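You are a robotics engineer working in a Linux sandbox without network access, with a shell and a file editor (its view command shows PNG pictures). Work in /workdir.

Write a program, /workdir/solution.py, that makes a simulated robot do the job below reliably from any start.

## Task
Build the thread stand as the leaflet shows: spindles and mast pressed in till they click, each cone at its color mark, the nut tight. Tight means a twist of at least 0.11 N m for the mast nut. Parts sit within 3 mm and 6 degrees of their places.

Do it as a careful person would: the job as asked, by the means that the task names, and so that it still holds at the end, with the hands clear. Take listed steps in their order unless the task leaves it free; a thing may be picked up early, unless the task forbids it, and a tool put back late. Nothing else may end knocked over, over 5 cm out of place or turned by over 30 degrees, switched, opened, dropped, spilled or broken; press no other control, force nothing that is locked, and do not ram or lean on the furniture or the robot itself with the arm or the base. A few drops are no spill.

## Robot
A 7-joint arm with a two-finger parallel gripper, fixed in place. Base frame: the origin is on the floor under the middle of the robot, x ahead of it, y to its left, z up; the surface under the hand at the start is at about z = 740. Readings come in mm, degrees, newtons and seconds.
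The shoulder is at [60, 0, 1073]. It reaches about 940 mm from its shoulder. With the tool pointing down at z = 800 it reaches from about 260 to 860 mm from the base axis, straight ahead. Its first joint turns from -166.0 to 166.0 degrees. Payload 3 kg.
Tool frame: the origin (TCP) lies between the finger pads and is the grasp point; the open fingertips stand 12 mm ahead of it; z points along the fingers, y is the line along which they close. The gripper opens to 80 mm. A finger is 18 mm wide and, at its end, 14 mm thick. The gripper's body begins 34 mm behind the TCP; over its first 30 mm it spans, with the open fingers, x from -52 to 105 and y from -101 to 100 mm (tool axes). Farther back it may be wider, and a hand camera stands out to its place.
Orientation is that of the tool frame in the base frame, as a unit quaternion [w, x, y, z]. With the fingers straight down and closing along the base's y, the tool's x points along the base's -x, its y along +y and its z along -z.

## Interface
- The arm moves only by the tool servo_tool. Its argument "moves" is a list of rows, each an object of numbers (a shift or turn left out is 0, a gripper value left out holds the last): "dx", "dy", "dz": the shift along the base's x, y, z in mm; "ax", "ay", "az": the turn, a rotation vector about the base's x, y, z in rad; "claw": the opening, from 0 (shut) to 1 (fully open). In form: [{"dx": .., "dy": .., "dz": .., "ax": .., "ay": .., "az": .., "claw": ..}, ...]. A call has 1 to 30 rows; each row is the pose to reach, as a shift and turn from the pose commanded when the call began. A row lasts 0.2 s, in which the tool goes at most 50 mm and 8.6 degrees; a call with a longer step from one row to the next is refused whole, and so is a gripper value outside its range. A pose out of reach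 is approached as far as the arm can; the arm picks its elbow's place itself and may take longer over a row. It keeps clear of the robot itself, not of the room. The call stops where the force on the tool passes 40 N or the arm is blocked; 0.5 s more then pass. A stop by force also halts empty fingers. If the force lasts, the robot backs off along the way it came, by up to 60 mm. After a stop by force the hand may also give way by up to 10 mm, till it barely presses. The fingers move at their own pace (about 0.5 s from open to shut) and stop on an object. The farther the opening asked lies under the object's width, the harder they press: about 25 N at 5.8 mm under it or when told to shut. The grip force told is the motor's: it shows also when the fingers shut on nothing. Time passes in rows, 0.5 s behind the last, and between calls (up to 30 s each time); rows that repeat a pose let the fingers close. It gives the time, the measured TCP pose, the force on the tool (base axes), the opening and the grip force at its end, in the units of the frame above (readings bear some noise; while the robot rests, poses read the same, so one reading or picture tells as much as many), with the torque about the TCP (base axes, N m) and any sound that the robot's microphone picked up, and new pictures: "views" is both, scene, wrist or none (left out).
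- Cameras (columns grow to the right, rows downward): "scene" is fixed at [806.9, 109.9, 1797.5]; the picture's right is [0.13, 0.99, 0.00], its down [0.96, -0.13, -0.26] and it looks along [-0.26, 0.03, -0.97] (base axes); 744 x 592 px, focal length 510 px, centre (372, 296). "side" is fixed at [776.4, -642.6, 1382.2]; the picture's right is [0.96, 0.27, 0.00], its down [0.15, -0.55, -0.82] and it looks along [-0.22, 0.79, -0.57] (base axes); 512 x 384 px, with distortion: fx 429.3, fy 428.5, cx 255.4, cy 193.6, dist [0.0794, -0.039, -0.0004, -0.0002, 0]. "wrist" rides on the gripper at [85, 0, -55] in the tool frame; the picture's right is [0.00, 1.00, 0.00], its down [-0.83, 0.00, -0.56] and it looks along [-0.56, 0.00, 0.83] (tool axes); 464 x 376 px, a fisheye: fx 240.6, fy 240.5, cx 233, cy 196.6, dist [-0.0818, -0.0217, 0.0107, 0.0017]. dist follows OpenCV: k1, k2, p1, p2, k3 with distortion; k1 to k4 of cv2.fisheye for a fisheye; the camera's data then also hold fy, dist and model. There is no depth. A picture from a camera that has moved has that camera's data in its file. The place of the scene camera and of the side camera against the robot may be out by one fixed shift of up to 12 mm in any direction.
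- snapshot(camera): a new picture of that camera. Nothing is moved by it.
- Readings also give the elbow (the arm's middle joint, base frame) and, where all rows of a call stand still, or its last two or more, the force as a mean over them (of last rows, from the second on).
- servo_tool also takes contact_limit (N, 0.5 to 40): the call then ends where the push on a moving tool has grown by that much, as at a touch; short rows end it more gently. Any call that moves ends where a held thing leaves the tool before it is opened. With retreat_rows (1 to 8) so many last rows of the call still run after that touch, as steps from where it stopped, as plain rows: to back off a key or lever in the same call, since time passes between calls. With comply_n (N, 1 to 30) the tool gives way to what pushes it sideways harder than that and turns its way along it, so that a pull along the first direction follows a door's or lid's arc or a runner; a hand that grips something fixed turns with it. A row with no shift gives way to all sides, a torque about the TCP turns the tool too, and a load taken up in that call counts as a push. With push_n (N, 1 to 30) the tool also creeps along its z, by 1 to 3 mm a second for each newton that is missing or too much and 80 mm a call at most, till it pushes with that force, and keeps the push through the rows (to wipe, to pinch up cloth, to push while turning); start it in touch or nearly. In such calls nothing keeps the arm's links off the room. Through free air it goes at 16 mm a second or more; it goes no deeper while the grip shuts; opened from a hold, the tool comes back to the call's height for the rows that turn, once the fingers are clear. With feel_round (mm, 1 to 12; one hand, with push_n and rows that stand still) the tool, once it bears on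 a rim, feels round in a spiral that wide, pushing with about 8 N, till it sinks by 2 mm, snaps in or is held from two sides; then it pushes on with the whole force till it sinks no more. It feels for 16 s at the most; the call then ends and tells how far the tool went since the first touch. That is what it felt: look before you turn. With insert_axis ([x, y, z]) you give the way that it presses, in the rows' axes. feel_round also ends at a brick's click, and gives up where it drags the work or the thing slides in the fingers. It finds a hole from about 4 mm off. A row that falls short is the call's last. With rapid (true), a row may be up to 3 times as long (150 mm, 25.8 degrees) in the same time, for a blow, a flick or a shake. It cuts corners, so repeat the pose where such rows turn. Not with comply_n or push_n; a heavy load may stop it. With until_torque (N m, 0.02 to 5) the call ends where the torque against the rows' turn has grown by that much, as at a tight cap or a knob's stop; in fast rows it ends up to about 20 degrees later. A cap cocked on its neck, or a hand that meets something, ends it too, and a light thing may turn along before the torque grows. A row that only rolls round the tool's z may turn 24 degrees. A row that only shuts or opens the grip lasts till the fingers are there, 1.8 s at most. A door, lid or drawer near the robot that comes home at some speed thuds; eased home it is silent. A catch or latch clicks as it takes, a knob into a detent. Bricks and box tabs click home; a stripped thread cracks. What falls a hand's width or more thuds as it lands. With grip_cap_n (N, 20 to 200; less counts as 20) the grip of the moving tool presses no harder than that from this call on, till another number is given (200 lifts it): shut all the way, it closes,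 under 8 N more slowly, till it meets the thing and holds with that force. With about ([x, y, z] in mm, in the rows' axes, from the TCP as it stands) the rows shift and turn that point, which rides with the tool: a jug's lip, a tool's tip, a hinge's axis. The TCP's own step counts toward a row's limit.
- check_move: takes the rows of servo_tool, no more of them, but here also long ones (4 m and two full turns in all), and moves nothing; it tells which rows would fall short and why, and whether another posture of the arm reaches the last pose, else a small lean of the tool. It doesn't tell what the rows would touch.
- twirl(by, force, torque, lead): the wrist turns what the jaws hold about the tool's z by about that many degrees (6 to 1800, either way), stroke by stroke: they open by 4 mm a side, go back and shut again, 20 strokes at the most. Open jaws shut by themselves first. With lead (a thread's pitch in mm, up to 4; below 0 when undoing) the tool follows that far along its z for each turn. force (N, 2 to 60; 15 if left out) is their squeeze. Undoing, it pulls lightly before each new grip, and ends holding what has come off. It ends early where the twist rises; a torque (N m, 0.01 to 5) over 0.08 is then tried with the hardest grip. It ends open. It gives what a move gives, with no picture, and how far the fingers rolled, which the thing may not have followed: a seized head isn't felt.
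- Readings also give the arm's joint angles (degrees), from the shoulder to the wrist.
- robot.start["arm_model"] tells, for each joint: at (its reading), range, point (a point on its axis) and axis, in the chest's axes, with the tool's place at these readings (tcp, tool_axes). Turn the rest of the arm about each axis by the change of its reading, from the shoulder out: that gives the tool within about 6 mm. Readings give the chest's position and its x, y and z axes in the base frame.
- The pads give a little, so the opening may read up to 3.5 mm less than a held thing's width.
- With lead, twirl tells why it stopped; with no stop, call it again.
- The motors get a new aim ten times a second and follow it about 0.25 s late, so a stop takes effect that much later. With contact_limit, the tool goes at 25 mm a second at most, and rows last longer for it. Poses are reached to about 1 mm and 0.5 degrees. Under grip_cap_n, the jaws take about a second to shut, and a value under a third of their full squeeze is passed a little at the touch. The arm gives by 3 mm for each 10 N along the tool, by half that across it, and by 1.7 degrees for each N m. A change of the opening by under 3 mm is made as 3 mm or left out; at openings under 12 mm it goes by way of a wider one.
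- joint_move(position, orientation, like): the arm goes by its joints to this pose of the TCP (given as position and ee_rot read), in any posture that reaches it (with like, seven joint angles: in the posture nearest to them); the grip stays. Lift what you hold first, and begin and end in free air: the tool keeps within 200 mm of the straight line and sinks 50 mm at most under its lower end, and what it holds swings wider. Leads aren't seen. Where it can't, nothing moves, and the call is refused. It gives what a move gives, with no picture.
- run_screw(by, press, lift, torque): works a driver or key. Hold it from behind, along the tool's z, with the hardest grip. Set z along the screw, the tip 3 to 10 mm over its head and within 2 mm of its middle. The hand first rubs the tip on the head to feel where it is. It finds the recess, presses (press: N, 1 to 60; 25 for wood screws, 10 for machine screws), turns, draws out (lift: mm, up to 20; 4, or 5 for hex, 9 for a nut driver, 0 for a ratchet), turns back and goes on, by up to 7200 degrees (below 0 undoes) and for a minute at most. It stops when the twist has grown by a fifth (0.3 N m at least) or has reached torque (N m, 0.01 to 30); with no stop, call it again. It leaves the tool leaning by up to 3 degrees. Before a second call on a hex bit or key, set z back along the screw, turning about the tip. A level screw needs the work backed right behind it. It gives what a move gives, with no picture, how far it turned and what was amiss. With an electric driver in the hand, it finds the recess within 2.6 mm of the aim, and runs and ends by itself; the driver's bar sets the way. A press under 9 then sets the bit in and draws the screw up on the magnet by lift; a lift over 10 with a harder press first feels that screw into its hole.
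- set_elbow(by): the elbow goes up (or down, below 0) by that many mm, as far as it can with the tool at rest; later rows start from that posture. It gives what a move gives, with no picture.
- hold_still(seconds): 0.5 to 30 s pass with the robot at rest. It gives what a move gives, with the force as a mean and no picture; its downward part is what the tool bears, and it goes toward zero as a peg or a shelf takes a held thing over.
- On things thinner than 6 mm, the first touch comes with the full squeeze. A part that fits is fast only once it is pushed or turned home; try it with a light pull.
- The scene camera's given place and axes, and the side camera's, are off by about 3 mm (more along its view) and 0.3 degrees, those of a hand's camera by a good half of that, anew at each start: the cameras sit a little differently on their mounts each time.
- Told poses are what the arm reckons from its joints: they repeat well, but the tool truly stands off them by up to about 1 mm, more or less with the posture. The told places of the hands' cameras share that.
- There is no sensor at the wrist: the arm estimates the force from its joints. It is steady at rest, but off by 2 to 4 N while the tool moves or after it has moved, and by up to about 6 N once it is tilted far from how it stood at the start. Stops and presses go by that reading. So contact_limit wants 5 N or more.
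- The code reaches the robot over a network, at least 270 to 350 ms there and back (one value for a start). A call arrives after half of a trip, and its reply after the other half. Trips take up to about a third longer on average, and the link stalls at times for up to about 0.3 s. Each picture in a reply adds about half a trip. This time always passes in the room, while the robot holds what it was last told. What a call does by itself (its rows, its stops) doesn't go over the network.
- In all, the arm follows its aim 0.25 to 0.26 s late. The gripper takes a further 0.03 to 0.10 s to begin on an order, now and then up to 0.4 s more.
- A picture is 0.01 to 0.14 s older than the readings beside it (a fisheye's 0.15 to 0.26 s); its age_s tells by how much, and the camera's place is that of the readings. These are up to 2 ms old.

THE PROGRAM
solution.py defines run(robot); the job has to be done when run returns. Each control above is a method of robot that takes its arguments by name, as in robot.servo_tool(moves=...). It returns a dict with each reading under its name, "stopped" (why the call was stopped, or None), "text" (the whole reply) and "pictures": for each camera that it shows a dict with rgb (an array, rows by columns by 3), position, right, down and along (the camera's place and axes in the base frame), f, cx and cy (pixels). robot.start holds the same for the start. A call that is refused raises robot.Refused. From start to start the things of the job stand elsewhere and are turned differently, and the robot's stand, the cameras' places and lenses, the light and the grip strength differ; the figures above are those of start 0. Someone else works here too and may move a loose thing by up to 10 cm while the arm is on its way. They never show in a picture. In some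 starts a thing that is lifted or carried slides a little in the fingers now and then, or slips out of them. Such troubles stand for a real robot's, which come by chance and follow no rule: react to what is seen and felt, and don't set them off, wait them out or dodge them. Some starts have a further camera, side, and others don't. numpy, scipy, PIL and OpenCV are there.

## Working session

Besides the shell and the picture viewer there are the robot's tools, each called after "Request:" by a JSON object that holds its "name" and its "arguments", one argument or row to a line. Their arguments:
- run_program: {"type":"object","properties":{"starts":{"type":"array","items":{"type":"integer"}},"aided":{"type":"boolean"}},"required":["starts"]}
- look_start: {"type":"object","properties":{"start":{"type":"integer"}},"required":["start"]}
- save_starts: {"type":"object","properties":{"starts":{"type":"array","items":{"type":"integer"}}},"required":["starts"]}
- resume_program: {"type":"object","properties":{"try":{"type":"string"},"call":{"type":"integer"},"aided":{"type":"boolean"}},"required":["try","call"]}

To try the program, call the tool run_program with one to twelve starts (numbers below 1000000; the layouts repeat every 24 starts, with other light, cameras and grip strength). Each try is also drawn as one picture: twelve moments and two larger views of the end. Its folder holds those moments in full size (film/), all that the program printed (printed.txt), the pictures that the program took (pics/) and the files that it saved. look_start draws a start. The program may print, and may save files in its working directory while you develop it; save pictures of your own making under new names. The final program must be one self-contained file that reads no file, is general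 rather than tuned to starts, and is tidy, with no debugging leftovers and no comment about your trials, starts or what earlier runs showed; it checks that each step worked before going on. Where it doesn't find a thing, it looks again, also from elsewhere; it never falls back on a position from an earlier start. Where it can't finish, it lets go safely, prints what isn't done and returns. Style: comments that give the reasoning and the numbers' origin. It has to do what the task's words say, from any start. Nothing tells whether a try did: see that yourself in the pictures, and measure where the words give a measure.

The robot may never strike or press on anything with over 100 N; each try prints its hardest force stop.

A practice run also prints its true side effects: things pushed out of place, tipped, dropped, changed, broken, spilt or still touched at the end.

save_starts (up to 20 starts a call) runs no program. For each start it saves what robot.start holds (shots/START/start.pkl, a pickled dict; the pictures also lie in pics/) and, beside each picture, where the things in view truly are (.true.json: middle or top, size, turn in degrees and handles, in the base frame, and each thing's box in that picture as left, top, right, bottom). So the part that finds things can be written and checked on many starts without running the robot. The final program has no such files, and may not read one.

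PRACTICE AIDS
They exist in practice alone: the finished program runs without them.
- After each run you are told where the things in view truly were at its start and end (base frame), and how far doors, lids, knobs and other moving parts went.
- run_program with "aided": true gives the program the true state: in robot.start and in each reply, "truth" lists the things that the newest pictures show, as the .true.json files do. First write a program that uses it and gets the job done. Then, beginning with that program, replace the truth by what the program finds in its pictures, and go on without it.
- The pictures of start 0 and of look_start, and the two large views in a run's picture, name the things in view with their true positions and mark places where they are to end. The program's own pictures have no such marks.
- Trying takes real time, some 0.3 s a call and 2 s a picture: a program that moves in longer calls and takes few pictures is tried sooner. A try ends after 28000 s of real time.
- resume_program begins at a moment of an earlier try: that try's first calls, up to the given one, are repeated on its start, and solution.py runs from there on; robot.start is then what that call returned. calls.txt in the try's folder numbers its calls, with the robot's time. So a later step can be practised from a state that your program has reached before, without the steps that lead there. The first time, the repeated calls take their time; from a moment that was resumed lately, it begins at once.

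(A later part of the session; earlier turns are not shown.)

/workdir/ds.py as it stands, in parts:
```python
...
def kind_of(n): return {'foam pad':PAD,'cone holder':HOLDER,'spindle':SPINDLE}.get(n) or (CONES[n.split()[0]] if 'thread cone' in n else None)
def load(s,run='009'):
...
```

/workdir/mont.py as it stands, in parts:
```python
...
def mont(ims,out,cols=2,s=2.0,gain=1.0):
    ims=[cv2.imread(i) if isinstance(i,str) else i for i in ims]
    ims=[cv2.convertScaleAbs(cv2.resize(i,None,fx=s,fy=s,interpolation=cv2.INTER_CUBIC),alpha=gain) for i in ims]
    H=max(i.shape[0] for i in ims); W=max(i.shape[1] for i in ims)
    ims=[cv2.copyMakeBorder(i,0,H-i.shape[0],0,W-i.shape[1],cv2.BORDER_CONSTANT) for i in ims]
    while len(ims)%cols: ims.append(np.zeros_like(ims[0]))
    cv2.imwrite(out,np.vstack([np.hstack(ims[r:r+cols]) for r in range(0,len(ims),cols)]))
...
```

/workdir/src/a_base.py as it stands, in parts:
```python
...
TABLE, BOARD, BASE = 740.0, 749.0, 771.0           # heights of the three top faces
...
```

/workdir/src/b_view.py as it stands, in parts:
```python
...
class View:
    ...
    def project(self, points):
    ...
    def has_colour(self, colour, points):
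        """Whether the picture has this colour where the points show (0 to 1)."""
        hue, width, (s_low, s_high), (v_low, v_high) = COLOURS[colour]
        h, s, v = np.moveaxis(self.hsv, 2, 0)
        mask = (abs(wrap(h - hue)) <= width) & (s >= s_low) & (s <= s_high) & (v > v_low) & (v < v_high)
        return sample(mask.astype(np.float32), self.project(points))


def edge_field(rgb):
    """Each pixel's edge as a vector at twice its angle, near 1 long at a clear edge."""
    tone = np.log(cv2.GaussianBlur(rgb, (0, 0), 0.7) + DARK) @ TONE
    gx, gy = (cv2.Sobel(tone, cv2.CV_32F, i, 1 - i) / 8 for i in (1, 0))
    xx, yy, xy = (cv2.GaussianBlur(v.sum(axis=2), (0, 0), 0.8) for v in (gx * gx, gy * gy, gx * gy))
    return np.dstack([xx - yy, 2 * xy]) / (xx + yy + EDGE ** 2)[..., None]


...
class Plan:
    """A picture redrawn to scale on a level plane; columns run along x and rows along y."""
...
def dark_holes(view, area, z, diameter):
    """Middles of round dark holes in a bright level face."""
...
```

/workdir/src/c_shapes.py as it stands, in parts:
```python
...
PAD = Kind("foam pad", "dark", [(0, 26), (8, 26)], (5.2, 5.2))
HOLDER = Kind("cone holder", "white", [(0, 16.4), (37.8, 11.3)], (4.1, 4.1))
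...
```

```bash
cd /workdir && cat src/e_arm.py src/f_space.py src/g_job.py
```

```text
# ---------------------------------------------------------------------------- the arm

class Joints:
    """The arm's model: which poses it reaches with the elbow up, and where its links then are."""

    MARGINS = np.array([6, 6, 6, 2, 8, 6, 8])       # kept from the joints' limits

    def __init__(self, start):
        model = start["arm_model"]
        chest = Pose(start["chest position"], np.array(start["chest axes"], float).T)
        self.at = np.radians(model["at"])
        self.low, self.high = np.radians(np.array(model["range"], float).T
                                         + [self.MARGINS, -self.MARGINS])
        self.points = chest.out(np.array(model["point"], float))
        self.axes = unit(np.array(model["axis"], float) @ chest.axes.T)
        tool_axes = Rotation.from_matrix(np.array(model["tool_axes"], float).T).as_matrix()
        self.tool = chest @ Pose(model["tcp"], tool_axes)
        self.shoulder = self.points[1]

    def forward(self, q):
        """For rows of joint angles: the joints' points and axes, the TCP and the tool's axes."""
        axes, shift = np.tile(np.eye(3), (len(q), 1, 1)), np.zeros((len(q), 3))
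        joint_points, joint_axes = [], []
        for point, axis, angle in zip(self.points, self.axes, (q - self.at).T):
            joint_points.append(axes @ point + shift)
            joint_axes.append(axes @ axis)
            axes = axes @ Rotation.from_rotvec(angle[:, None] * axis).as_matrix()
            shift = joint_points[-1] - axes @ point
        return (np.stack(joint_points, 1), np.stack(joint_axes, 1),
                axes @ self.tool.origin + shift, axes @ self.tool.axes)

    def solve(self, poses):
        """For poses in the base frame: whether each is reached, and its wrist and elbow."""
        goal, goal_axes = np.array([p.origin for p in poses]), np.array([p.axes for p in poses])
        first = np.array([bearing(p.origin - 200 * p.axes[:, 2] - self.shoulder) for p in poses])
        heading = np.array([heading_and_lean(p.axes)[0] for p in poses])
        q = np.tile([0.0, 10, 0, 110, 0, 60, 0], (len(poses), 1))
        q[:, 0], q[:, 6] = first, wrap(first - heading, -45)
        q = np.radians(q)
        free = np.array([1, 1, 0, 1, 1, 1, 1])      # the third joint at 0 keeps the elbow up
        for _ in range(30):
            points, axes, tcp, tool_axes = self.forward(q)
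            miss = np.c_[(goal - tcp) / 300, Rotation.from_matrix(
                goal_axes @ tool_axes.transpose(0, 2, 1)).as_rotvec()]
            rates = np.concatenate([np.cross(axes, tcp[:, None] - points) / 300, axes], 2)
            rates = rates * free[:, None]
            step = rates @ np.linalg.solve(rates.transpose(0, 2, 1) @ rates + 0.002 * np.eye(6),
                                           miss[..., None])
            q = np.clip(q + np.clip(step[..., 0], -0.35, 0.35), self.low, self.high)
        # An elbow bent by less than 35 degrees is nearly stretched and holds the tool badly.
        reached = (abs(miss).max(axis=1) < 0.004) & (q[:, 3] > np.radians(35))
        return reached, points[:, 4], points[:, 3]


class Slipped(Failed):
    """The held thing has left the fingers."""


class Arm:
    """The robot's calls in the kit's frame, with the commanded pose kept track of."""

    FAST, CAREFUL, SLOW = 45.0, 20.0, 4.0       # mm a row

    def __init__(self, robot):
        self.robot = robot
        self.joints = Joints(robot.start)
        self.kit, self.mount, self.white = IDENTITY, np.zeros(6), np.ones(3)
        self.note(robot.start)
        self.aim = self.pose

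    def set_frame(self, kit):
        change = kit.inverse() @ self.kit
        self.kit, self.pose, self.aim = kit, change @ self.pose, change @ self.aim

    @property
    def shoulder(self):
        return self.kit.into(self.joints.shoulder)

    def note(self, reply):
        self.reply = reply
        told = Rotation.from_quat(np.roll(reply["ee_rot"], -1)).as_matrix()
        self.pose = self.kit.inverse() @ Pose(reply["position"], told)
        self.opening, self.squeeze = reply["opening"], reply["finger_force"]
        return reply

    def reaches(self, poses):
        reached, wrist, elbow = self.joints.solve([self.kit @ p for p in poses])
        return reached, self.kit.into(wrist), self.kit.into(elbow)

    def look(self, camera="wrist"):
        picture = self.robot.snapshot(camera=camera)["pictures"][camera]
        if camera != "wrist":
            return View(picture, self.kit)
        view = View(picture, self.kit, self.mount, self.white)
        fingers, body, _ = hand_blocks(self.opening, self.pose)
        view.hand, view.tool = fingers + body[:2], self.pose
        return view

    def rows(self, path):
        return [dict(zip(("dx", "dy", "dz", "ax", "ay", "az"), map(float, np.r_[
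            self.kit.axes @ (pose.origin - self.aim.origin),
            self.kit.axes @ np.radians(turn_between(self.aim.axes, pose.axes))])))
            for pose in path]

    def could_follow(self, path):
        """Asks the robot, which knows its own body and present posture."""
        some = [path[i] for i in np.unique(np.linspace(0, len(path) - 1, 16).round().astype(int))]
        try:
            return "fall short" not in self.robot.check_move(moves=self.rows(some))["text"]
        except self.robot.Refused:
            return False

    def follow(self, path, opening=None, **options):
        """Runs the poses as rows. Gives why it stopped, or None."""
        for first in range(0, len(path), 30):
            part = path[first:first + 30]
            rows = self.rows(part)
            if opening is not None:
                rows[0]["claw"] = float(np.clip(opening / 80, 0, 1))
            reply = self.note(self.robot.servo_tool(moves=rows, **options))
            stopped = reply["stopped"] or ("out of reach" if "out of reach" in reply["text"] else None)
            self.aim = self.pose if stopped else part[-1]
            if stopped:
                return stopped
        return None

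    def move(self, path, opening=None):
        """A move through free air, which has to arrive."""
        stopped = self.follow(path + path[-1:], opening)
        if stopped and "left the tool" in stopped:
            raise Slipped("it slipped out of the fingers")
        if stopped:
            raise Failed("the arm was stopped: " + stopped)
        # Poses are reached to about 1 mm and 0.5 degrees. More than that is left over from
        # a push, which has moved the commanded pose.
        if self.misses(path[-1]) > 1.3:
            self.aim = self.pose
            self.follow(line(self.aim, path[-1], self.CAREFUL) + path[-1:])
            if self.misses(path[-1]) > 4:
                self.aim = self.pose
                raise Failed("the arm fell short of its pose")

    def misses(self, goal):
        return max(length(self.pose.origin - goal.origin),
                   1.5 * length(turn_between(self.pose.axes, goal.axes)))

    def go(self, goal, speed=CAREFUL, opening=None):
        self.move(line(self.aim, goal, speed), opening)

    def feel(self, goal, limit, speed=SLOW):
        """Goes straight toward the goal till the push grows by limit (N). True at a touch."""
        start = self.aim
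        stopped = self.follow(line(start, goal, speed), contact_limit=limit)
        if stopped and "left the tool" in stopped:
            raise Slipped("it slipped out of the fingers")
        if stopped:
            way = unit(goal.origin - start.origin)      # the command stays on the row's line
            self.aim = start.shifted(way * (way @ (self.pose.origin - start.origin)))
        return bool(stopped)

    def grip(self, opening):
        self.follow([self.aim] * 2, opening)

    def heard(self, *sounds):
        return any(sound in row for row in self.reply["text"].splitlines()
                   if row.startswith("heard") for sound in sounds)


def paced(pose_at, speed):
    """Rows along a path (a pose for each share from 0 to 1), with a gentle start and end."""
    shares = np.linspace(0, 1, 13)
    poses = [pose_at(s) for s in shares]
    turn_rate = min(8.0, 1.0 + speed / 5)       # degrees a row; 8.6 are allowed
    effort = np.cumsum([0] + [max(length(b.origin - a.origin) / speed, 1e-6,
                                  length(turn_between(a.axes, b.axes)) / turn_rate)
                              for a, b in zip(poses, poses[1:])])
    steps = np.ones(int(np.ceil(effort[-1])))
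    if len(steps) > 1 and speed > Arm.CAREFUL / 2:
        steps = np.r_[0.5, steps[1:], 0.5]
    return [pose_at(s) for s in np.interp(steps.cumsum() / steps.sum() * effort[-1], effort, shares)]


def line(start, goal, speed):
    spin = turn_between(start.axes, goal.axes)
    return paced(lambda s: Pose(start.origin + s * (goal.origin - start.origin),
                                turn(s * spin) @ start.axes), speed)


def arc(start, goal, shoulder, speed):
    """Rows that swing round the shoulder, turning the hand the way that its last joint can."""
    def polar(pose, near):
        offset = pose.origin - shoulder
        side = wrap(bearing(offset), near)
        heading, lean = heading_and_lean(pose.axes)
        # The last joint lets the hand face from 119 degrees right to 209 left of the arm.
        return np.r_[side, length(offset[:2]), pose.origin[2],
                     side + wrap(heading - side, 45), turn(-side * UP) @ lean]

    def pose_at(share):
        side, radius, z, heading, *lean = a + share * (b - a)
        return Pose(shoulder + radius * compass(side) + (z - shoulder[2]) * UP,
                    turn(turn(side * UP) @ lean) @ hand_down(heading))

    a = polar(start, 0)
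    b = polar(goal, a[0])
    return paced(pose_at, speed)


# ---------------------------------------------------------------------------- room to move

CAMERA = np.array([85.0, 0.0, -55.0])       # the hand camera's place in the tool's frame


@lru_cache(maxsize=None)
def hand_skin(opening):
    """Points on the fingers and on the rest of the hand, closer together than a rod is thick."""
    fingers, body, camera = hand_blocks(opening)
    rest = np.vstack([block.skin(7.5) for block in body + camera])
    return np.vstack([block.skin(5) for block in fingers]), rest[rest[:, 2] > -119]


class Space:
    """What stands where, and the moves that keep the hand and its load clear of it."""

    def __init__(self, arm):
        self.arm = arm
        fixed = fixtures()
        self.floors, self.fixed = fixed[:3], fixed[3:]
        self.things = []        # parts and the bar, loose or built in
        self.load = None        # what the hand holds, in the tool's frame

    def room(self, pose, opening, taken=None, floors=True):
        """The hand's clearance from what stands about; below 0 where it can't go.

        Only the fingers may come close to the floors (table, board, base) and to the thing
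        that is to be taken.
        """
        fingers, rest = (pose.out(points) for points in hand_skin(round(opening)))
        wrist = pose.origin - np.outer(np.arange(125, 260, 25), pose.axes[:, 2])
        others = self.fixed + [thing for thing in self.things if thing is not taken]
        near = self.floors + [taken] * (taken is not None)
        if floors and (clearance(fingers, near, 1) < 0.6 or clearance(rest, near, 3) < 2.5):
            return -1.0
        room = clearance(fingers, others, 30) - 1.5
        if room > 0:
            room = clearance(rest, others, room + 3) - 3
        return min(room, clearance(wrist, others + self.floors, 90) - 52)

    def ranked(self, options, opening, taken=None):
        """Yields the options (cost, pose, ...) that the arm can take, best first.

        The pose has to be in reach from above, too. Less than 20 mm of room adds to the cost.
        """
        options, waiting = sorted(options, key=lambda option: option[0]), []
        for first in range(0, len(options), 40):
            some = options[first:first + 40]
            poses = [option[1].at_height(max(z, option[1].origin[2]))
                     for option in some for z in (0, 870, 980)]
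            reached, wrists, _ = self.arm.reaches(poses)
            for i, option in enumerate(some):
                while waiting and waiting[0][0] <= option[0]:
                    yield heapq.heappop(waiting)[2]
                if not reached[3 * i:3 * i + 3].all():
                    continue
                room = min(self.room(option[1], opening, taken),
                           clearance(wrists[3 * i][None], self.floors + self.fixed, 120) - 80)
                if room > 0:
                    crowding = 6 * max(0.0, 1 - room / 20) ** 2
                    heapq.heappush(waiting, (option[0] + crowding, first + i, option))
        while waiting:
            yield heapq.heappop(waiting)[2]

    def best(self, options, opening, taken=None):
        """The best option that the robot confirms it can get to from here, or None."""
        for option in islice(self.ranked(options, opening, taken), 10):
            path = self.route(option[1], opening)
            if path and self.arm.could_follow(path):
                return option
        return None

    def turning_cost(self, pose):
        """A small cost for turning the hand far, or near to the end of its last joint."""
        heading, lean = heading_and_lean(pose.axes)
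        twist = wrap(heading - bearing(pose.origin - self.arm.shoulder), 45)
        now = wrap(heading_and_lean(self.arm.aim.axes)[0]
                   - bearing(self.arm.aim.origin - self.arm.shoulder), 45)
        return abs(twist - now) / 200 + (abs(twist - 45) / 130) ** 4

    def route(self, goal, opening):
        """Rows that go up, swing across at the least safe height and come down at the goal."""
        start, shoulder = self.arm.aim, self.arm.shoulder
        load = self.load.skin(8) if self.load is not None else None
        z = max(start.origin[2], goal.origin[2])
        if length((goal.origin - start.origin)[:2]) > 130:
            # Loose things may have been moved since they were seen; the tallest is a cone.
            points = np.vstack([*hand_skin(round(opening)), *[load] * (load is not None)])
            hanging = max(-(points @ pose.axes[2]).min() for pose in (start, goal))
            z = max(z, BOARD + CONES["red"].height + 20 + hanging)
        for z in np.arange(z, 1200, 20):
            high_start, high_goal = start.at_height(z), goal.at_height(z)
            if all(self.room(pose, opening, floors=False) > 12
                   and (load is None or clearance(pose.out(load), self.fixed + self.things, 16) > 15)
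                   for pose in [high_start] + arc(high_start, high_goal, shoulder, 22)):
                speed = Arm.FAST if load is None else 0.8 * Arm.FAST
                legs = [line(start, high_start, speed), arc(high_start, high_goal, shoulder, speed),
                        line(high_goal, goal, 0.7 * speed)]
                return [pose for leg in legs for pose in leg]
        return None

    def travel(self, goal, opening=None):
        path = self.route(goal, max(self.arm.opening, opening or 0))
        if path is None:
            raise Failed("no clear way for the hand")
        self.arm.move(path, opening)

    def view_of(self, target, distance, heading, slant=10.0):
        """Takes a picture of the target from as near to this way as the arm can.

        The slant is that of the line of sight, from straight down toward the heading.
        """
        options = []
        for turned, tilt, more, farther in product(
                (0, 20, -20, 45, -45, 90, -90, 135, -135, 180), (0, 20, -20, 40), (0, 15, 30),
                (0, 50, 110)):
            # The camera sees from just behind the tool's z to 55 degrees ahead of it.
            if -4 <= slant + more - tilt <= 46:
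                axes, angle = hand_down(heading + turned, tilt), np.radians(slant + more)
                eye = target + (distance + farther) * (
                    np.cos(angle) * UP - np.sin(angle) * compass(heading + turned))
                options.append((abs(turned) / 30 + abs(tilt) / 12 + more / 15 + farther / 40,
                                Pose(eye - axes @ CAMERA, axes)))
        option = self.best(options, 80 if self.load is None else self.arm.opening)
        if option is None:
            raise Failed("no place to look from")
        self.travel(option[1])
        return self.arm.look()


# ---------------------------------------------------------------------------- the job

class Job:
    def __init__(self, robot):
        self.robot = robot
        self.arm = Arm(robot)
        self.space = Space(self.arm)

    def find_kit(self):
        """Sets the kit's frame: roughly from the scene camera, then from the base's holes."""
        arm = self.arm
        scene = self.robot.start["pictures"]["scene"]
        for aside in (50, -50, None):
            kit, quality = kit_in_scene(View(scene))
            if quality > 0.4:
                arm.set_frame(kit)
                if self.calibrate_on_base():
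                    return
            if aside is not None:
                # The arm may have hidden the board: swing it away, high up, and look again.
                side = bearing(arm.aim.origin - arm.shoulder) + aside
                arm.go(arm.aim.at_height(1120), Arm.FAST)
                goal = Pose(arm.shoulder + 420 * compass(side), hand_down(side)).at_height(1120)
                arm.move(arc(arm.aim, goal, arm.shoulder, Arm.FAST))
                scene = arm.look("scene").picture
        raise Failed("the stand's base is not to be seen")

    def calibrate_on_base(self):
        """Looks at the base's five holes from several sides. False if they aren't there."""
        arm, sightings = self.arm, []
        middle = BASE_HOLES.mean(axis=0)
        for distance, heading, slant in ((270, 90, 15), (190, 160, 20), (170, 90, 35),
                                         (170, 90, 5), (190, 20, 20), (200, -60, 15)):
            view = self.space.view_of(middle, distance, heading, slant)
            found = dark_holes(view, (-190, 190, -190, -30), BASE, 8.5)
            pairs = match_holes(found, BASE_HOLES, 3.0)
            if len(pairs) >= (4 if sightings else 5):
                sightings.append((view.picture, [i for i, _ in pairs],
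                                  view.project(np.array([point for _, point in pairs]))))
                kit, mount, error = calibrate(sightings, arm.kit)
                if len(sightings) == 1:
                    # With the elbow at its highest the arm stands as its model expects.
                    arm.note(self.robot.set_elbow(by=150))
                arm.set_frame(kit)
                arm.mount = mount
            elif not sightings and distance < 200:
                return False
        return len(sightings) >= 3 and error < 1.0
```

```bash
cd /workdir; cat build.sh dev_wrap.py tail_data.py ds.py t.py rd.py fake.py; ls runs
```

```text
#!/bin/bash
# build.sh final | build.sh dev_tail.py
cd /workdir
if [ "$1" = final ]; then cat src/*.py > solution.py; else cat src/*.py dev_wrap.py $1 > solution.py; fi
python3 -c "import ast;ast.parse(open('/workdir/solution.py').read())" && wc -l solution.py


# ============================================================ development wrapper (not in the final file)
import pickle as _pk, time as _tm
np.set_printoptions(precision=1, suppress=True, linewidth=200)
class _Rec:
    def __init__(s, robot):
        s._r = robot; s.start = robot.start; s.Refused = robot.Refused; s.n = 0; s.t0 = _tm.time(); s.t = 0
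        s.f = open('log.pkl', 'wb'); s.txt = open('log.txt', 'w'); s.truth = robot.start.get('truth', [])
        s.save('start', {}, robot.start)
    def save(s, name, kw, r):
        r = dict(r)
        if r.get('pictures'):
            r['pictures'] = {k: dict(v, rgb=cv2.imencode('.png', v['rgb'][..., ::-1])[1]) for k, v in r['pictures'].items()}
        _pk.dump((name, kw, r), s.f); s.f.flush()
    def __getattr__(s, name):
        def call(**kw):
            try:
                r = getattr(s._r, name)(**kw)
            except s._r.Refused as e:
                s.save(name, kw, dict(refused=str(e))); print('REFUSED', name, e); raise
            s.n += 1; s.t = r.get('time', s.t); s.truth = r.get('truth', s.truth)
            s.save(name, kw, r)
            return r
        return call
def true_parts(robot, arm):
    out=[]
    for t in robot.truth:
        n=t['name']; k={'foam pad':PAD,'cone holder':HOLDER,'spindle':SPINDLE}.get(n) or (CONES[n.split()[0]] if 'thread cone' in n else None)
        if k: out.append((Part(k,arm.kit.into(np.array(t['centre'],float))),t))
    return out
def run(robot):
    robot=_Rec(robot); j=Job(robot); a=j.arm; sp=j.space
    tp0=robot.truth
    def tag(name,v): _pk.dump(('tag',dict(name=name,kit=(a.kit.origin,a.kit.axes),mount=a.mount,tool=(a.pose.origin,a.pose.axes),opening=a.opening),{}),robot.f)
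    j.find_kit(); print('kit',a.kit.origin,bearing(a.kit.axes[:,0]).__round__(2),np.round(a.mount,2).tolist(),robot.t,a.reply['joint angles'])
    robot.truth=tp0; tp=true_parts(robot,a)
    sp.things=[p for p,t in tp if p.kind is not SPINDLE]+[Part.standing(SPINDLE,[x,-10,749]) for x in (-385,-345,-305,-265)]+[Part.standing(LOWER_MAST,[-225,-10,749]),Part.standing(UPPER_MAST,[-185,-10,749])]
    tag('marks',sp.view_of(np.array([0,-161,760.]),200,90,45))
    for x,y in ((330,-40),(330,-220),(110,-260),(-110,-260),(-330,-230),(-330,-10)):
        tag('survey',sp.view_of(np.array([x,y,760.]),260,90,12))
    tag('scene',a.look('scene'))
    print('survey done',robot.t)
    for x in (-345,-225):
        tag('rod',sp.view_of(np.array([x,-10,830.]),150,90,30)); tag('rod',sp.view_of(np.array([x,-10,830.]),150,30,30))
    tag('bar',sp.view_of(np.array([0,0,769.]),170,90,15))
    tp.sort(key=lambda pt:pt[0].middle[0])
    odd=[pt for pt in tp if pt[0].kind in (PAD,HOLDER) and (pt[1]['tilt'] or pt[0].middle[1]<-290)]
    pick=odd+[next(pt for pt in tp if pt[0].kind is k and not pt[1]['tilt']) for k in (PAD,HOLDER)]+[pt for pt in tp if pt[0].kind is CONES['blue']]
    pick.sort(key=lambda pt:pt[0].middle[0])
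    for p,t in pick:
        h=90 if p.kind is HOLDER else bearing(p.middle-a.shoulder)
        try:
            tag('close '+p.kind.name,sp.view_of(p.point(p.kind.height),120,h,3))
            tag('close '+p.kind.name,sp.view_of(p.point(p.kind.height),140,h,40))
        except Failed as e: print(p.kind.name,p.middle,e)
    print('end',robot.t,round(_tm.time()-robot.t0))
"""Dataset access for runs/009 (kit z forced to 0)."""
from rd import *
exec(src())
from mont import mont
np.set_printoptions(precision=1,suppress=True,linewidth=200)
STARTS=(48,49,50,53,54,57,58,59,63,64,69,70)
def kind_of(n): return {'foam pad':PAD,'cone holder':HOLDER,'spindle':SPINDLE}.get(n) or (CONES[n.split()[0]] if 'thread cone' in n else None)
def load(s,run='009'):
    L=read(f'{run}_start{s}'); tags=[i for i,(n,k,r) in enumerate(L) if n=='tag']
    k=L[tags[0]][1]; kit=Pose(*k['kit']); mount=np.array(k['mount'])
    old=kit; kit=kit.at_height(0); S=[]
    for n,k,r in L[:tags[0]-1]:
        if n=='snapshot' and 'wrist' in r['pictures']:
            v=View(decode(r)['pictures']['wrist'],kit); pr=match_holes(dark_holes(v,(-190,190,-190,-30),BASE,8.5),BASE_HOLES,5)
            if len(pr)>=4: S.append((v.picture,[i for i,_ in pr],v.project(np.array([p for _,p in pr]))))
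    kit,mount,err=calibrate(S,kit); load.info=(len(S),kit.origin,round(bearing(kit.axes[:,0]),2),mount.round(2).tolist(),round(err,2))
    out=[]
    for i in tags:
        k=L[i][1]; r=decode(L[i-1][2]); cam=list(r['pictures'])[0]
        v=View(r['pictures'][cam],kit,mount if cam=='wrist' else np.zeros(6))
        if cam=='wrist':
            v.tool=kit.inverse()@old@Pose(*k['tool']); f,b,_=hand_blocks(k['opening'],v.tool); v.hand=f+b[:2]
        v.name=k['name']; v.truth=[dict(t,at=kit.into(np.array(t['centre'],float))) for t in r['truth']]; out.append(v)
    m=out[0]; w=np.median(m.colours(m.project(np.array([[x,y,771.] for x in range(-130,131,20) for y in (-145,-105)]))),axis=0)
    for v in out: v.white=w
    return out
def draw(v,parts,covers=(),scale=4,crop=None,gain=1.3,col=(0,255,0)):
    im=cv2.convertScaleAbs(cv2.resize(v.rgb[...,::-1].astype(np.uint8),None,fx=scale,fy=scale,interpolation=cv2.INTER_CUBIC),alpha=gain)
    for p in parts:
        pts,_,bold,_=edges_in(v,p,covers)
        for q,b in zip((v.project(pts)+.5)*scale-.5,bold): cv2.circle(im,tuple(np.round(q).astype(int).tolist()),1,col if b else (255,0,255),-1)
    if crop:
        c=(v.project(parts[0].middle)*scale).astype(int); im=cv2.copyMakeBorder(im,crop,crop,crop,crop,0); c=np.clip(c,0,np.array(im.shape[1::-1])-2*crop-1); im=im[c[1]:c[1]+2*crop,c[0]:c[0]+2*crop]
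    return im
from ds import *
import time,sys
import ds
orig=ds.recognise
LOG=[]
def rec(views,kind,place,reach,covers=()):
    p,s=orig(views,kind,place,reach,covers); LOG.append((kind,place,p,s)); return p,s
ds.recognise=rec
for s in STARTS:
    V=load(s); S=[v for v in V if v.name in('survey','marks')]; t=time.time(); known=fixtures()[2:]+[Block((-130,130,-11,11,761,769))]+[Part.standing(SPINDLE,[x,-10,749]) for x in (-385,-345,-305,-265)]+[Part.standing(LOWER_MAST,[-225,-10,751]),Part.standing(UPPER_MAST,[-185,-10,751])]
    T={(t['name'],tuple(t['centre'])):t for v in S for t in v.truth}; o=[]; LOG.clear()
    for kind,n in [(c,1) for c in CONES.values()]+[(PAD,4),(NUT,1),(HOLDER,4)]:
        F=discover(S,kind,(-520,520,-365,110),known,n); known+=F
        if len(F)<n: o.append(f'MISSING {kind.name} {n-len(F)}')
        for p in F:
            if kind is NUT: continue
            tt=min([t for t in T.values() if kind_of(t['name']) is kind],key=lambda t:length(t['at']-p.middle)); e=length(tt['at']-p.middle)
            if e>2.5 or tt['tilt'] or p.tilt>1: o.append(f"{kind.name[-4:]} e{e:.1f} T{p.tilt:.0f}/{tt['tilt']}")
    print(s,f'{time.time()-t:.1f}s',o,'min ok',round(min(l[3] for l in LOG if l[3]>SEEN),2),'rej',[(l[0].name[-3:],round(float(l[3]),2)) for l in LOG if l[3]<=SEEN])
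import pickle, cv2, glob, numpy as np
def read(run):
    out=[]
    f=open(glob.glob(f'/workdir/runs/{run}*/log.pkl')[0] if not run.startswith('/') else run+'/log.pkl','rb')
    while True:
        try: out.append(pickle.load(f))
        except Exception: break
    return out
def decode(r):
    r=dict(r)
    if r.get('pictures'): r['pictures']={k:dict(v,rgb=cv2.imdecode(v['rgb'],1)[...,::-1].copy()) for k,v in r['pictures'].items()}
    return r
def src(): return ''.join(open(f).read() for f in sorted(glob.glob('/workdir/src/*.py')))
"""A stand-in robot without physics or pictures, to catch plain errors before a real run."""
from rd import *
from scipy.spatial.transform import Rotation
class Fake:
    class Refused(Exception): pass
    def __init__(s,n):
        s.start=pickle.load(open(f'shots/{n}/start.pkl','rb')); s.p=np.array(s.start['position'],float); s.R=Rotation.from_quat(np.roll(s.start['ee_rot'],-1)); s.t=0; s.op=80
    def rep(s,**k): return dict(position=s.p.tolist(),ee_rot=np.roll(s.R.as_quat(),1).tolist(),opening=s.op,finger_force=0,stopped=None,text='',time=s.t,**{'joint angles':[]},**k)
    def servo_tool(s,moves,**k):
        assert 1<=len(moves)<=30
        lp,lR=np.zeros(3),Rotation.identity()
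        for m in moves:
            d=np.array([m.get(a,0) for a in ('dx','dy','dz')]); R=Rotation.from_rotvec([m.get(a,0) for a in ('ax','ay','az')])
            assert np.linalg.norm(d-lp)<=50,np.linalg.norm(d-lp); assert np.degrees((R*lR.inv()).magnitude())<=8.6,np.degrees((R*lR.inv()).magnitude())
            lp,lR=d,R; s.op=m.get('claw',s.op/80)*80
        s.p=s.p+lp; s.R=lR*s.R; s.t+=.2*len(moves)+.9; return s.rep()
    def check_move(s,moves): s.t+=.35; return dict(text='every row is in reach')
    def set_elbow(s,by): return s.rep()
    def snapshot(s,camera): s.t+=.5; return dict(pictures={camera:s.start['pictures'][camera]})
003_start0
004_start0
005_start0
006_start0
006_start24
007_start24
008_start21
009_start48
009_start49
009_start50
009_start53
009_start54
009_start57
009_start58
009_start59
009_start63
009_start64
009_start69
009_start70
```

View /workdir/start0/pics/000_scene.png

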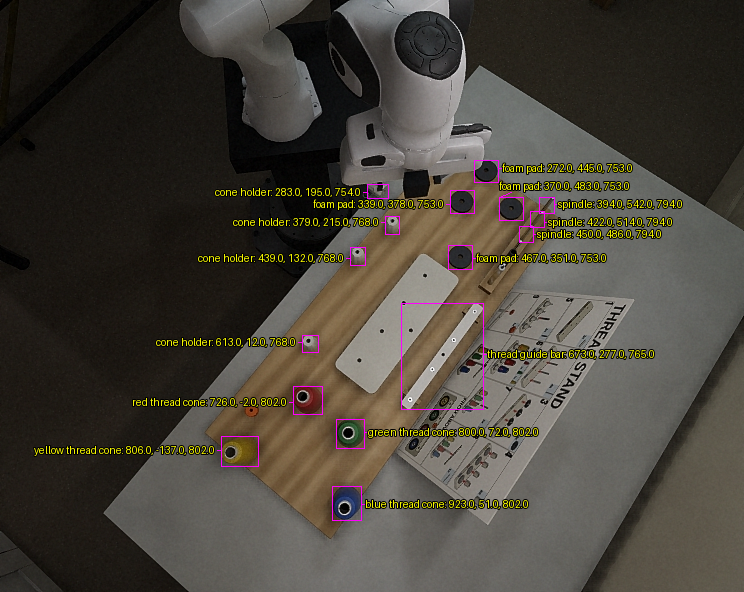

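```bash
cd /workdir && cat mont.py; cat > t2.py <<'E'
from ds import *
import sys
s=int(sys.argv[1]); V=load(s); S=[v for v in V if v.name in('survey','marks')]
ims=[cv2.convertScaleAbs(v.rgb[...,::-1],alpha=1.2) for v in S]
while len(ims)<8: ims.append(ims[0]*0)
cv2.imwrite('v/a.png',np.vstack([np.hstack(ims[:4]),np.hstack(ims[4:8])]))
for t in {(t['name'],tuple(t['centre'])):t for v in S for t in v.truth}.values(): print(t['name'],t['at'],t['tilt'])
E
python3 t2.py 53
```

```text
import cv2, numpy as np, sys
def mont(ims,out,cols=2,s=2.0,gain=1.0):
    ims=[cv2.imread(i) if isinstance(i,str) else i for i in ims]
    ims=[cv2.convertScaleAbs(cv2.resize(i,None,fx=s,fy=s,interpolation=cv2.INTER_CUBIC),alpha=gain) for i in ims]
    H=max(i.shape[0] for i in ims); W=max(i.shape[1] for i in ims)
    ims=[cv2.copyMakeBorder(i,0,H-i.shape[0],0,W-i.shape[1],cv2.BORDER_CONSTANT) for i in ims]
    while len(ims)%cols: ims.append(np.zeros_like(ims[0]))
    cv2.imwrite(out,np.vstack([np.hstack(ims[r:r+cols]) for r in range(0,len(ims),cols)]))
if __name__=='__main__':
    mont(sys.argv[5:],sys.argv[1],int(sys.argv[2]),float(sys.argv[3]),float(sys.argv[4]))
foam pad [-383.3  -73.7  753. ] 0
cone holder [  -2.9 -333.7  754. ] 97
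yellow thread cone [ 396.2 -183.4  802. ] 0
foam pad [-279.    45.3  751. ] 15
cone holder [-209.5 -304.5  759. ] 0
green thread cone [234.6 -55.1 802. ] 0
foam pad [-339.9 -196.   753. ] 0
cone holder [-276.  -301.9  759. ] 0
red thread cone [ 234.9 -159.8  802. ] 0
foam pad [-201.2 -226.7  753. ] 0
cone holder [ 105.  -239.3  768. ] 0
blue thread cone [373.8 -13.1 802. ] 0
thread guide bar [ -0.3  -0.6 765. ] 0
spindle [-385.6  -10.8  794. ] 0
spindle [-345.3  -11.4  794. ] 0
spindle [-305.7  -11.3  794. ] 0
```

View /workdir/v/a.png

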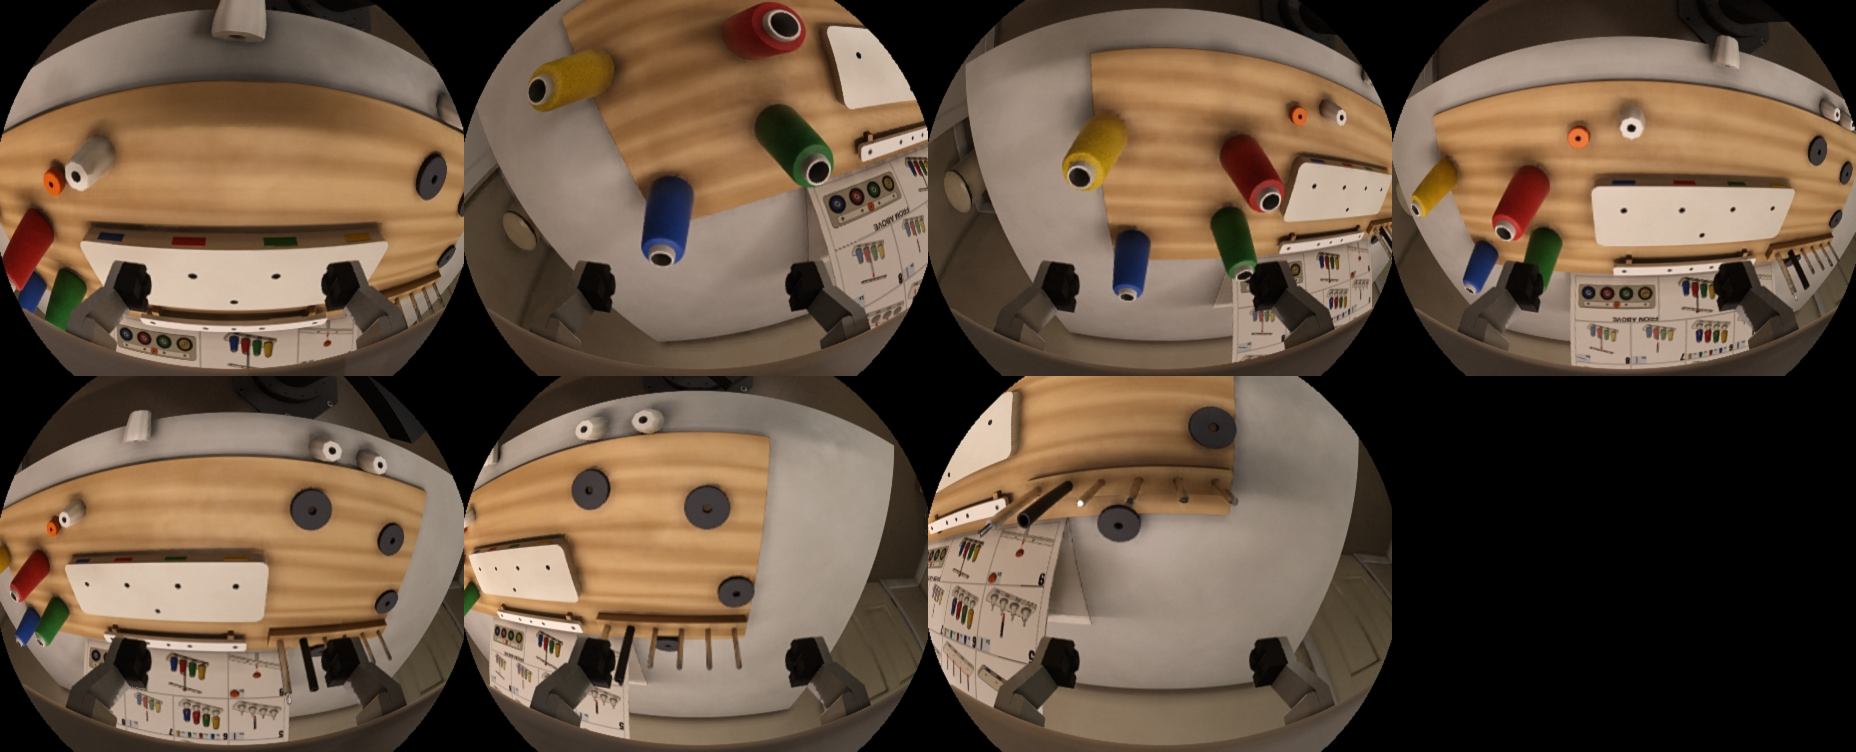

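```bash
cd /workdir && cat > t2.py <<'E'
from ds import *
import sys
def signmap(views, kind, area):
    step = 3.0
    heights = (15, 80) if kind.height > 100 and kind.radii[0] > 20 else (0.7 * kind.radii[0] - 5,) if kind is not PAD else (6,)
    total = weights = 0
    for view, height in product(views, heights):
        plan = Plan(view, area, BOARD + height, step)
        sign = view.has_colour(kind.colour, plan.points)
        if kind.colour == "white":
            edges = edge_field(plan.rgb)
            every_way = (cv2.GaussianBlur(np.linalg.norm(edges, axis=2), (0, 0), 4.5)
                         - np.linalg.norm(cv2.GaussianBlur(edges, (0, 0), 4.5), axis=2))
            sign = cv2.blur(sign, (7, 7)) * every_way * 3
        weight = plan.valid / np.linalg.norm(plan.points - view.pose.origin, axis=2) ** 3
        if view.hand:
            weight = weight * (view.project(plan.points)[..., 1] < 0.66 * len(view.rgb))
        total, weights = total + weight * sign, weights + weight
    return cv2.GaussianBlur(total / (weights + 1e-12), (0, 0), 0.5 * kind.radii.max() / step),plan
ims=[]
for s in (49,50,53,64,69,70):
    V=load(s); S=[v for v in V if v.name in('survey','marks')]
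    for k in (PAD,HOLDER):
        m,plan=signmap(S,k,(-520,520,-365,110)); im=cv2.cvtColor(np.clip(m*255,0,255).astype(np.uint8),cv2.COLOR_GRAY2BGR)
        for t in S[-1].truth+S[3].truth+S[4].truth:
            if kind_of(t['name']) is k: cv2.circle(im,tuple(((t['at']-plan.corner)[:2]/3).astype(int).tolist()),9,(0,0,255),1)
        ims.append(im[::-1])
mont(ims,'v/a.png',4,1.4)
E
python3 t2.py
```

```text
(no output)
```

View /workdir/v/a.png

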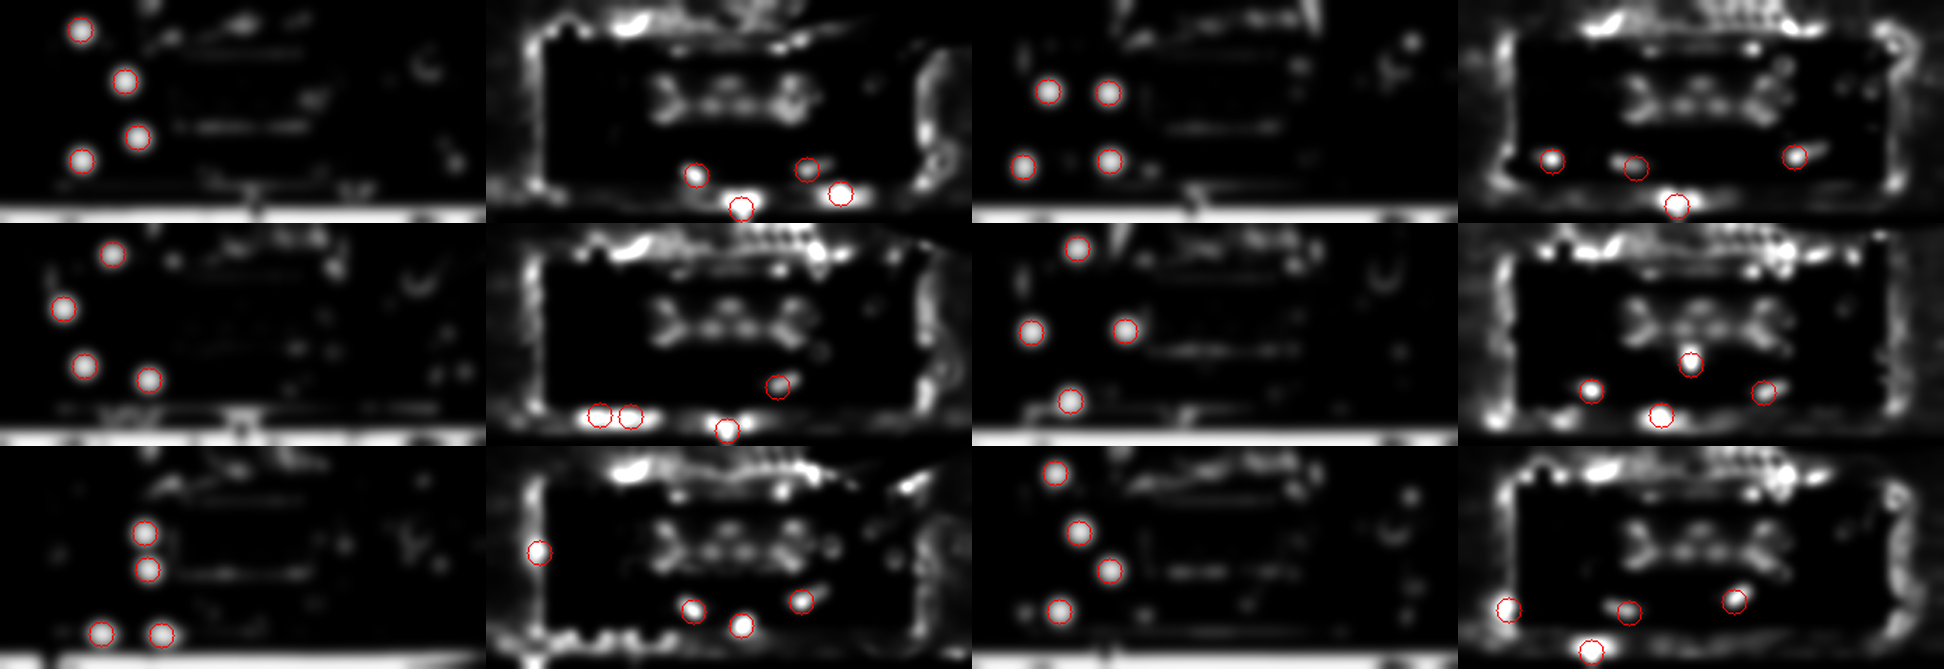

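```bash
cd /workdir && cat > t2.py <<'E'
from ds import *
ims=[]
for s in (49,57):
    V=load(s); v=[v for v in V if v.name=='bar'][0]
    p=Plan(v,(-150,150,-30,30),769,0.2); ims.append(p.rgb[::-1,:,::-1].astype(np.uint8))
    print([t for t in v.truth if 'bar' in t['name']])
    print(dark_holes(v,(-150,150,-30,30),769,7).round(1).tolist())
mont(ims,'v/a.png',1,1.0,1.2)
E
python3 t2.py; ls runs/006_start24/pics | tr '\n' ' '; ls runs/006_start24 runs/007_start24
```

```text
[{'name': 'thread guide bar', 'centre': [380.0, 572.0, 765.0], 'size': [260.0, 22.0, 8.0], 'yaw': 0.0, 'tilt': 0, 'foot_top_z': [761.0, 769.0], 'at': array([ -0.2,   0.3, 765. ])}]
[[-0.0, -0.2, 769.0], [112.7, -0.0, 769.0], [-112.8, -0.1, 769.0], [37.4, 0.4, 769.0]]
[{'name': 'thread guide bar', 'centre': [638.0, 242.0, 765.0], 'size': [260.0, 22.0, 8.0], 'yaw': -45.0, 'tilt': 0, 'foot_top_z': [761.0, 769.0], 'at': array([ -0.6,   0.9, 765. ])}]
[[-0.0, 0.1, 769.0], [-112.5, 0.0, 769.0], [-37.6, 0.6, 769.0], [112.5, 0.3, 769.0]]
000_scene.json 000_scene.png 000_side.json 000_side.png 000_wrist.json 000_wrist.png 005_wrist.json 005_wrist.png 008_wrist.json 008_wrist.png 012_wrist.json 012_wrist.png 018_wrist.json 018_wrist.png 028_wrist.json 028_wrist.png 032_wrist.json 032_wrist.png 035_wrist.json 035_wrist.png 039_wrist.json 039_wrist.png 046_wrist.json 046_wrist.png 050_wrist.json 050_wrist.png 054_wrist.json 054_wrist.png 058_wrist.json 058_wrist.png 060_wrist.json 060_wrist.png 062_wrist.json 062_wrist.png 071_wrist.json 071_wrist.png 075_wrist.json 075_wrist.png 077_wrist.json 077_wrist.png 081_wrist.json 081_wrist.png 084_wrist.json 084_wrist.png runs/006_start24:
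bar2_held.pkl
bar2_held.png
bar_done.pkl
bar_done.png
bar_held.pkl
bar_held.png
bar_on.pkl
bar_on.png
bar_over.pkl
bar_over.png
bar_park0.pkl
bar_park0.png
bar_park1.pkl
bar_park1.png
bar_pre.pkl
bar_pre.png
calls.txt
film
film.png
lm_done.pkl
lm_done.png
lm_held.pkl
lm_held.png
lm_in.pkl
lm_in.png
lm_over.pkl
lm_over.png
nut0.pkl
nut0.png
pics
printed.txt
solution.py
stud0.pkl
stud0.png
stud1.pkl
stud1.png
um_done.pkl
um_done.png
um_held.pkl
um_held.png
um_in.pkl
um_in.png
um_over.pkl
um_over.png

runs/007_start24:
calls.txt
cone_held.pkl
cone_held.png
cone_pre.pkl
cone_pre.png
film
film.png
nut_done.pkl
nut_done.png
nut_held.pkl
nut_held.png
nut_on.pkl
nut_on.png
nut_over.pkl
nut_over.png
nut_pre.pkl
nut_pre.png
nut_tw0.pkl
nut_tw0.png
nut_tw1.pkl
nut_tw1.png
nut_tw2.pkl
nut_tw2.png
pics
printed.txt
solution.py
```

View /workdir/v/a.png

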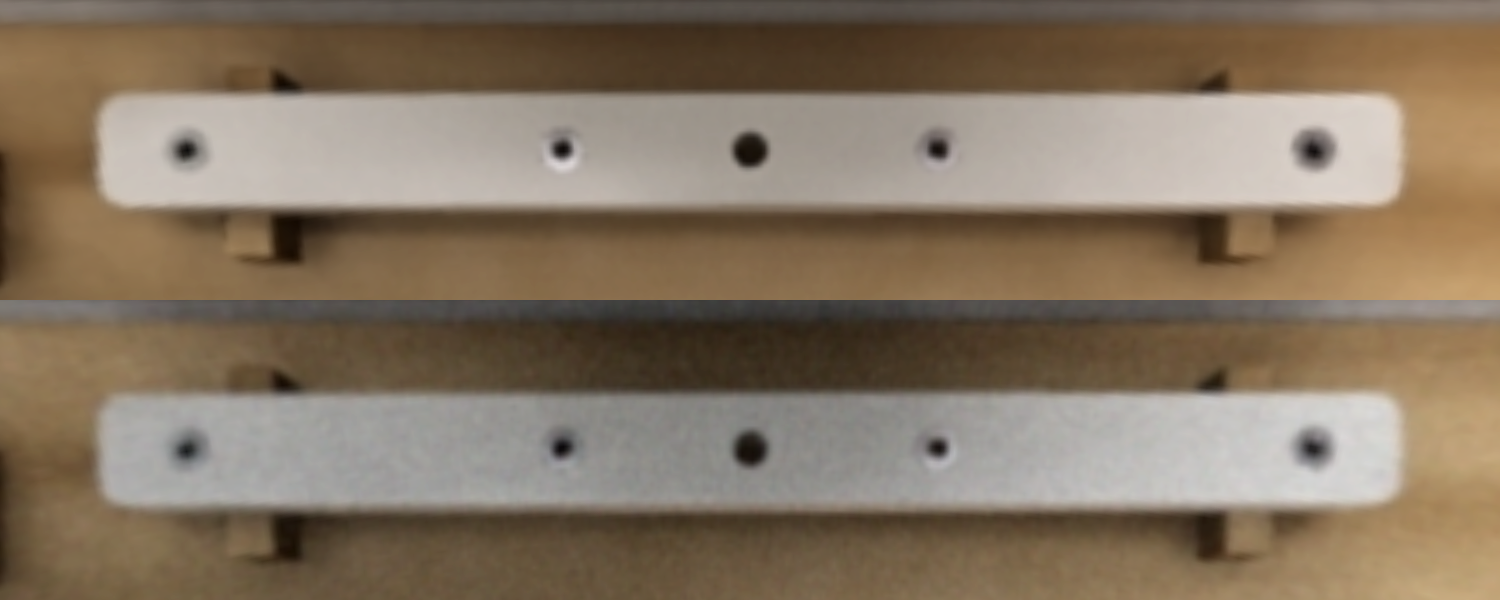

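```bash
cd /workdir && R=runs/006_start24; S=runs/007_start24; python3 mont.py v/a.png 4 1.0 1.2 $R/bar_pre.png $R/bar_held.png $R/bar_park1.png $R/bar_over.png $R/bar_on.png $R/bar_done.png $S/nut_over.png $S/nut_done.png; grep -n "bar" -A3 $R/solution.py | tail -60
```

```text
56:    a.go(g,step=6,contact_limit=6); a.snap('bar_pre')
57:    a.grip(0); a.truth('bar')
58:    a.go(g+[0,-5,30],step=10,hold=1); a.truth('bar'); a.snap('bar_held')
59:    a.go((0,-50,960),hold=1); a.truth('bar')
60-    Rp=down(90,0,17)
61:    a.go((-480,-170,960),Rp,hold=1); a.snap('bar_park0')
62-    a.go((-480,-170,770),hold=1)
63:    a.go((-480,-170,745),step=4,contact_limit=6); a.truth('bar')
64:    a.grip(40); a.truth('bar'); a.go(a.p-60*Rp[:,2],hold=1); a.truth('bar'); a.snap('bar_park1')
65-    a.go((-480,-170,960),down(45),hold=1)
66-    mh=np.array([0.15,-80.8])
67-    for nm,x,z0 in (('lm',-225,771),('um',-185,873)):
--
80:    t=[t for t in a.last['truth'] if 'bar' in t['name']][0]; c=a.K.T@(np.array(t['centre'])-a.o); yaw=t['yaw']+45
81-    a.go((*c[:2],1030),down(yaw),claw=36,hold=1)
82:    a.go((*c[:2],775),hold=1); a.go((*c[:2],753.5),step=6,contact_limit=6); a.grip(0); a.truth('bar')
83:    a.go((*c[:2],1030),hold=1); a.snap('bar2_held'); a.truth('bar')
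84-    a.go((*mh,1030),down(0),hold=1)
85:    a.go((*mh,1010),hold=2); a.snap('bar_over'); a.truth('bar')
86:    a.go((*mh,975),step=4,contact_limit=6); a.truth('bar')
87:    if a.p[2]>995: a.still(5,push_n=6,feel_round=4); a.truth('bar')
88:    a.snap('bar_on'); a.grip(36); a.go((*mh,1040),hold=1); a.truth('bar'); a.snap('bar_done')
89-    a.go((325,-230,1040),down(45),claw=45,hold=1); a.go((325,-230,900),hold=1); a.snap('nut0')
90-    print(time.time())
```

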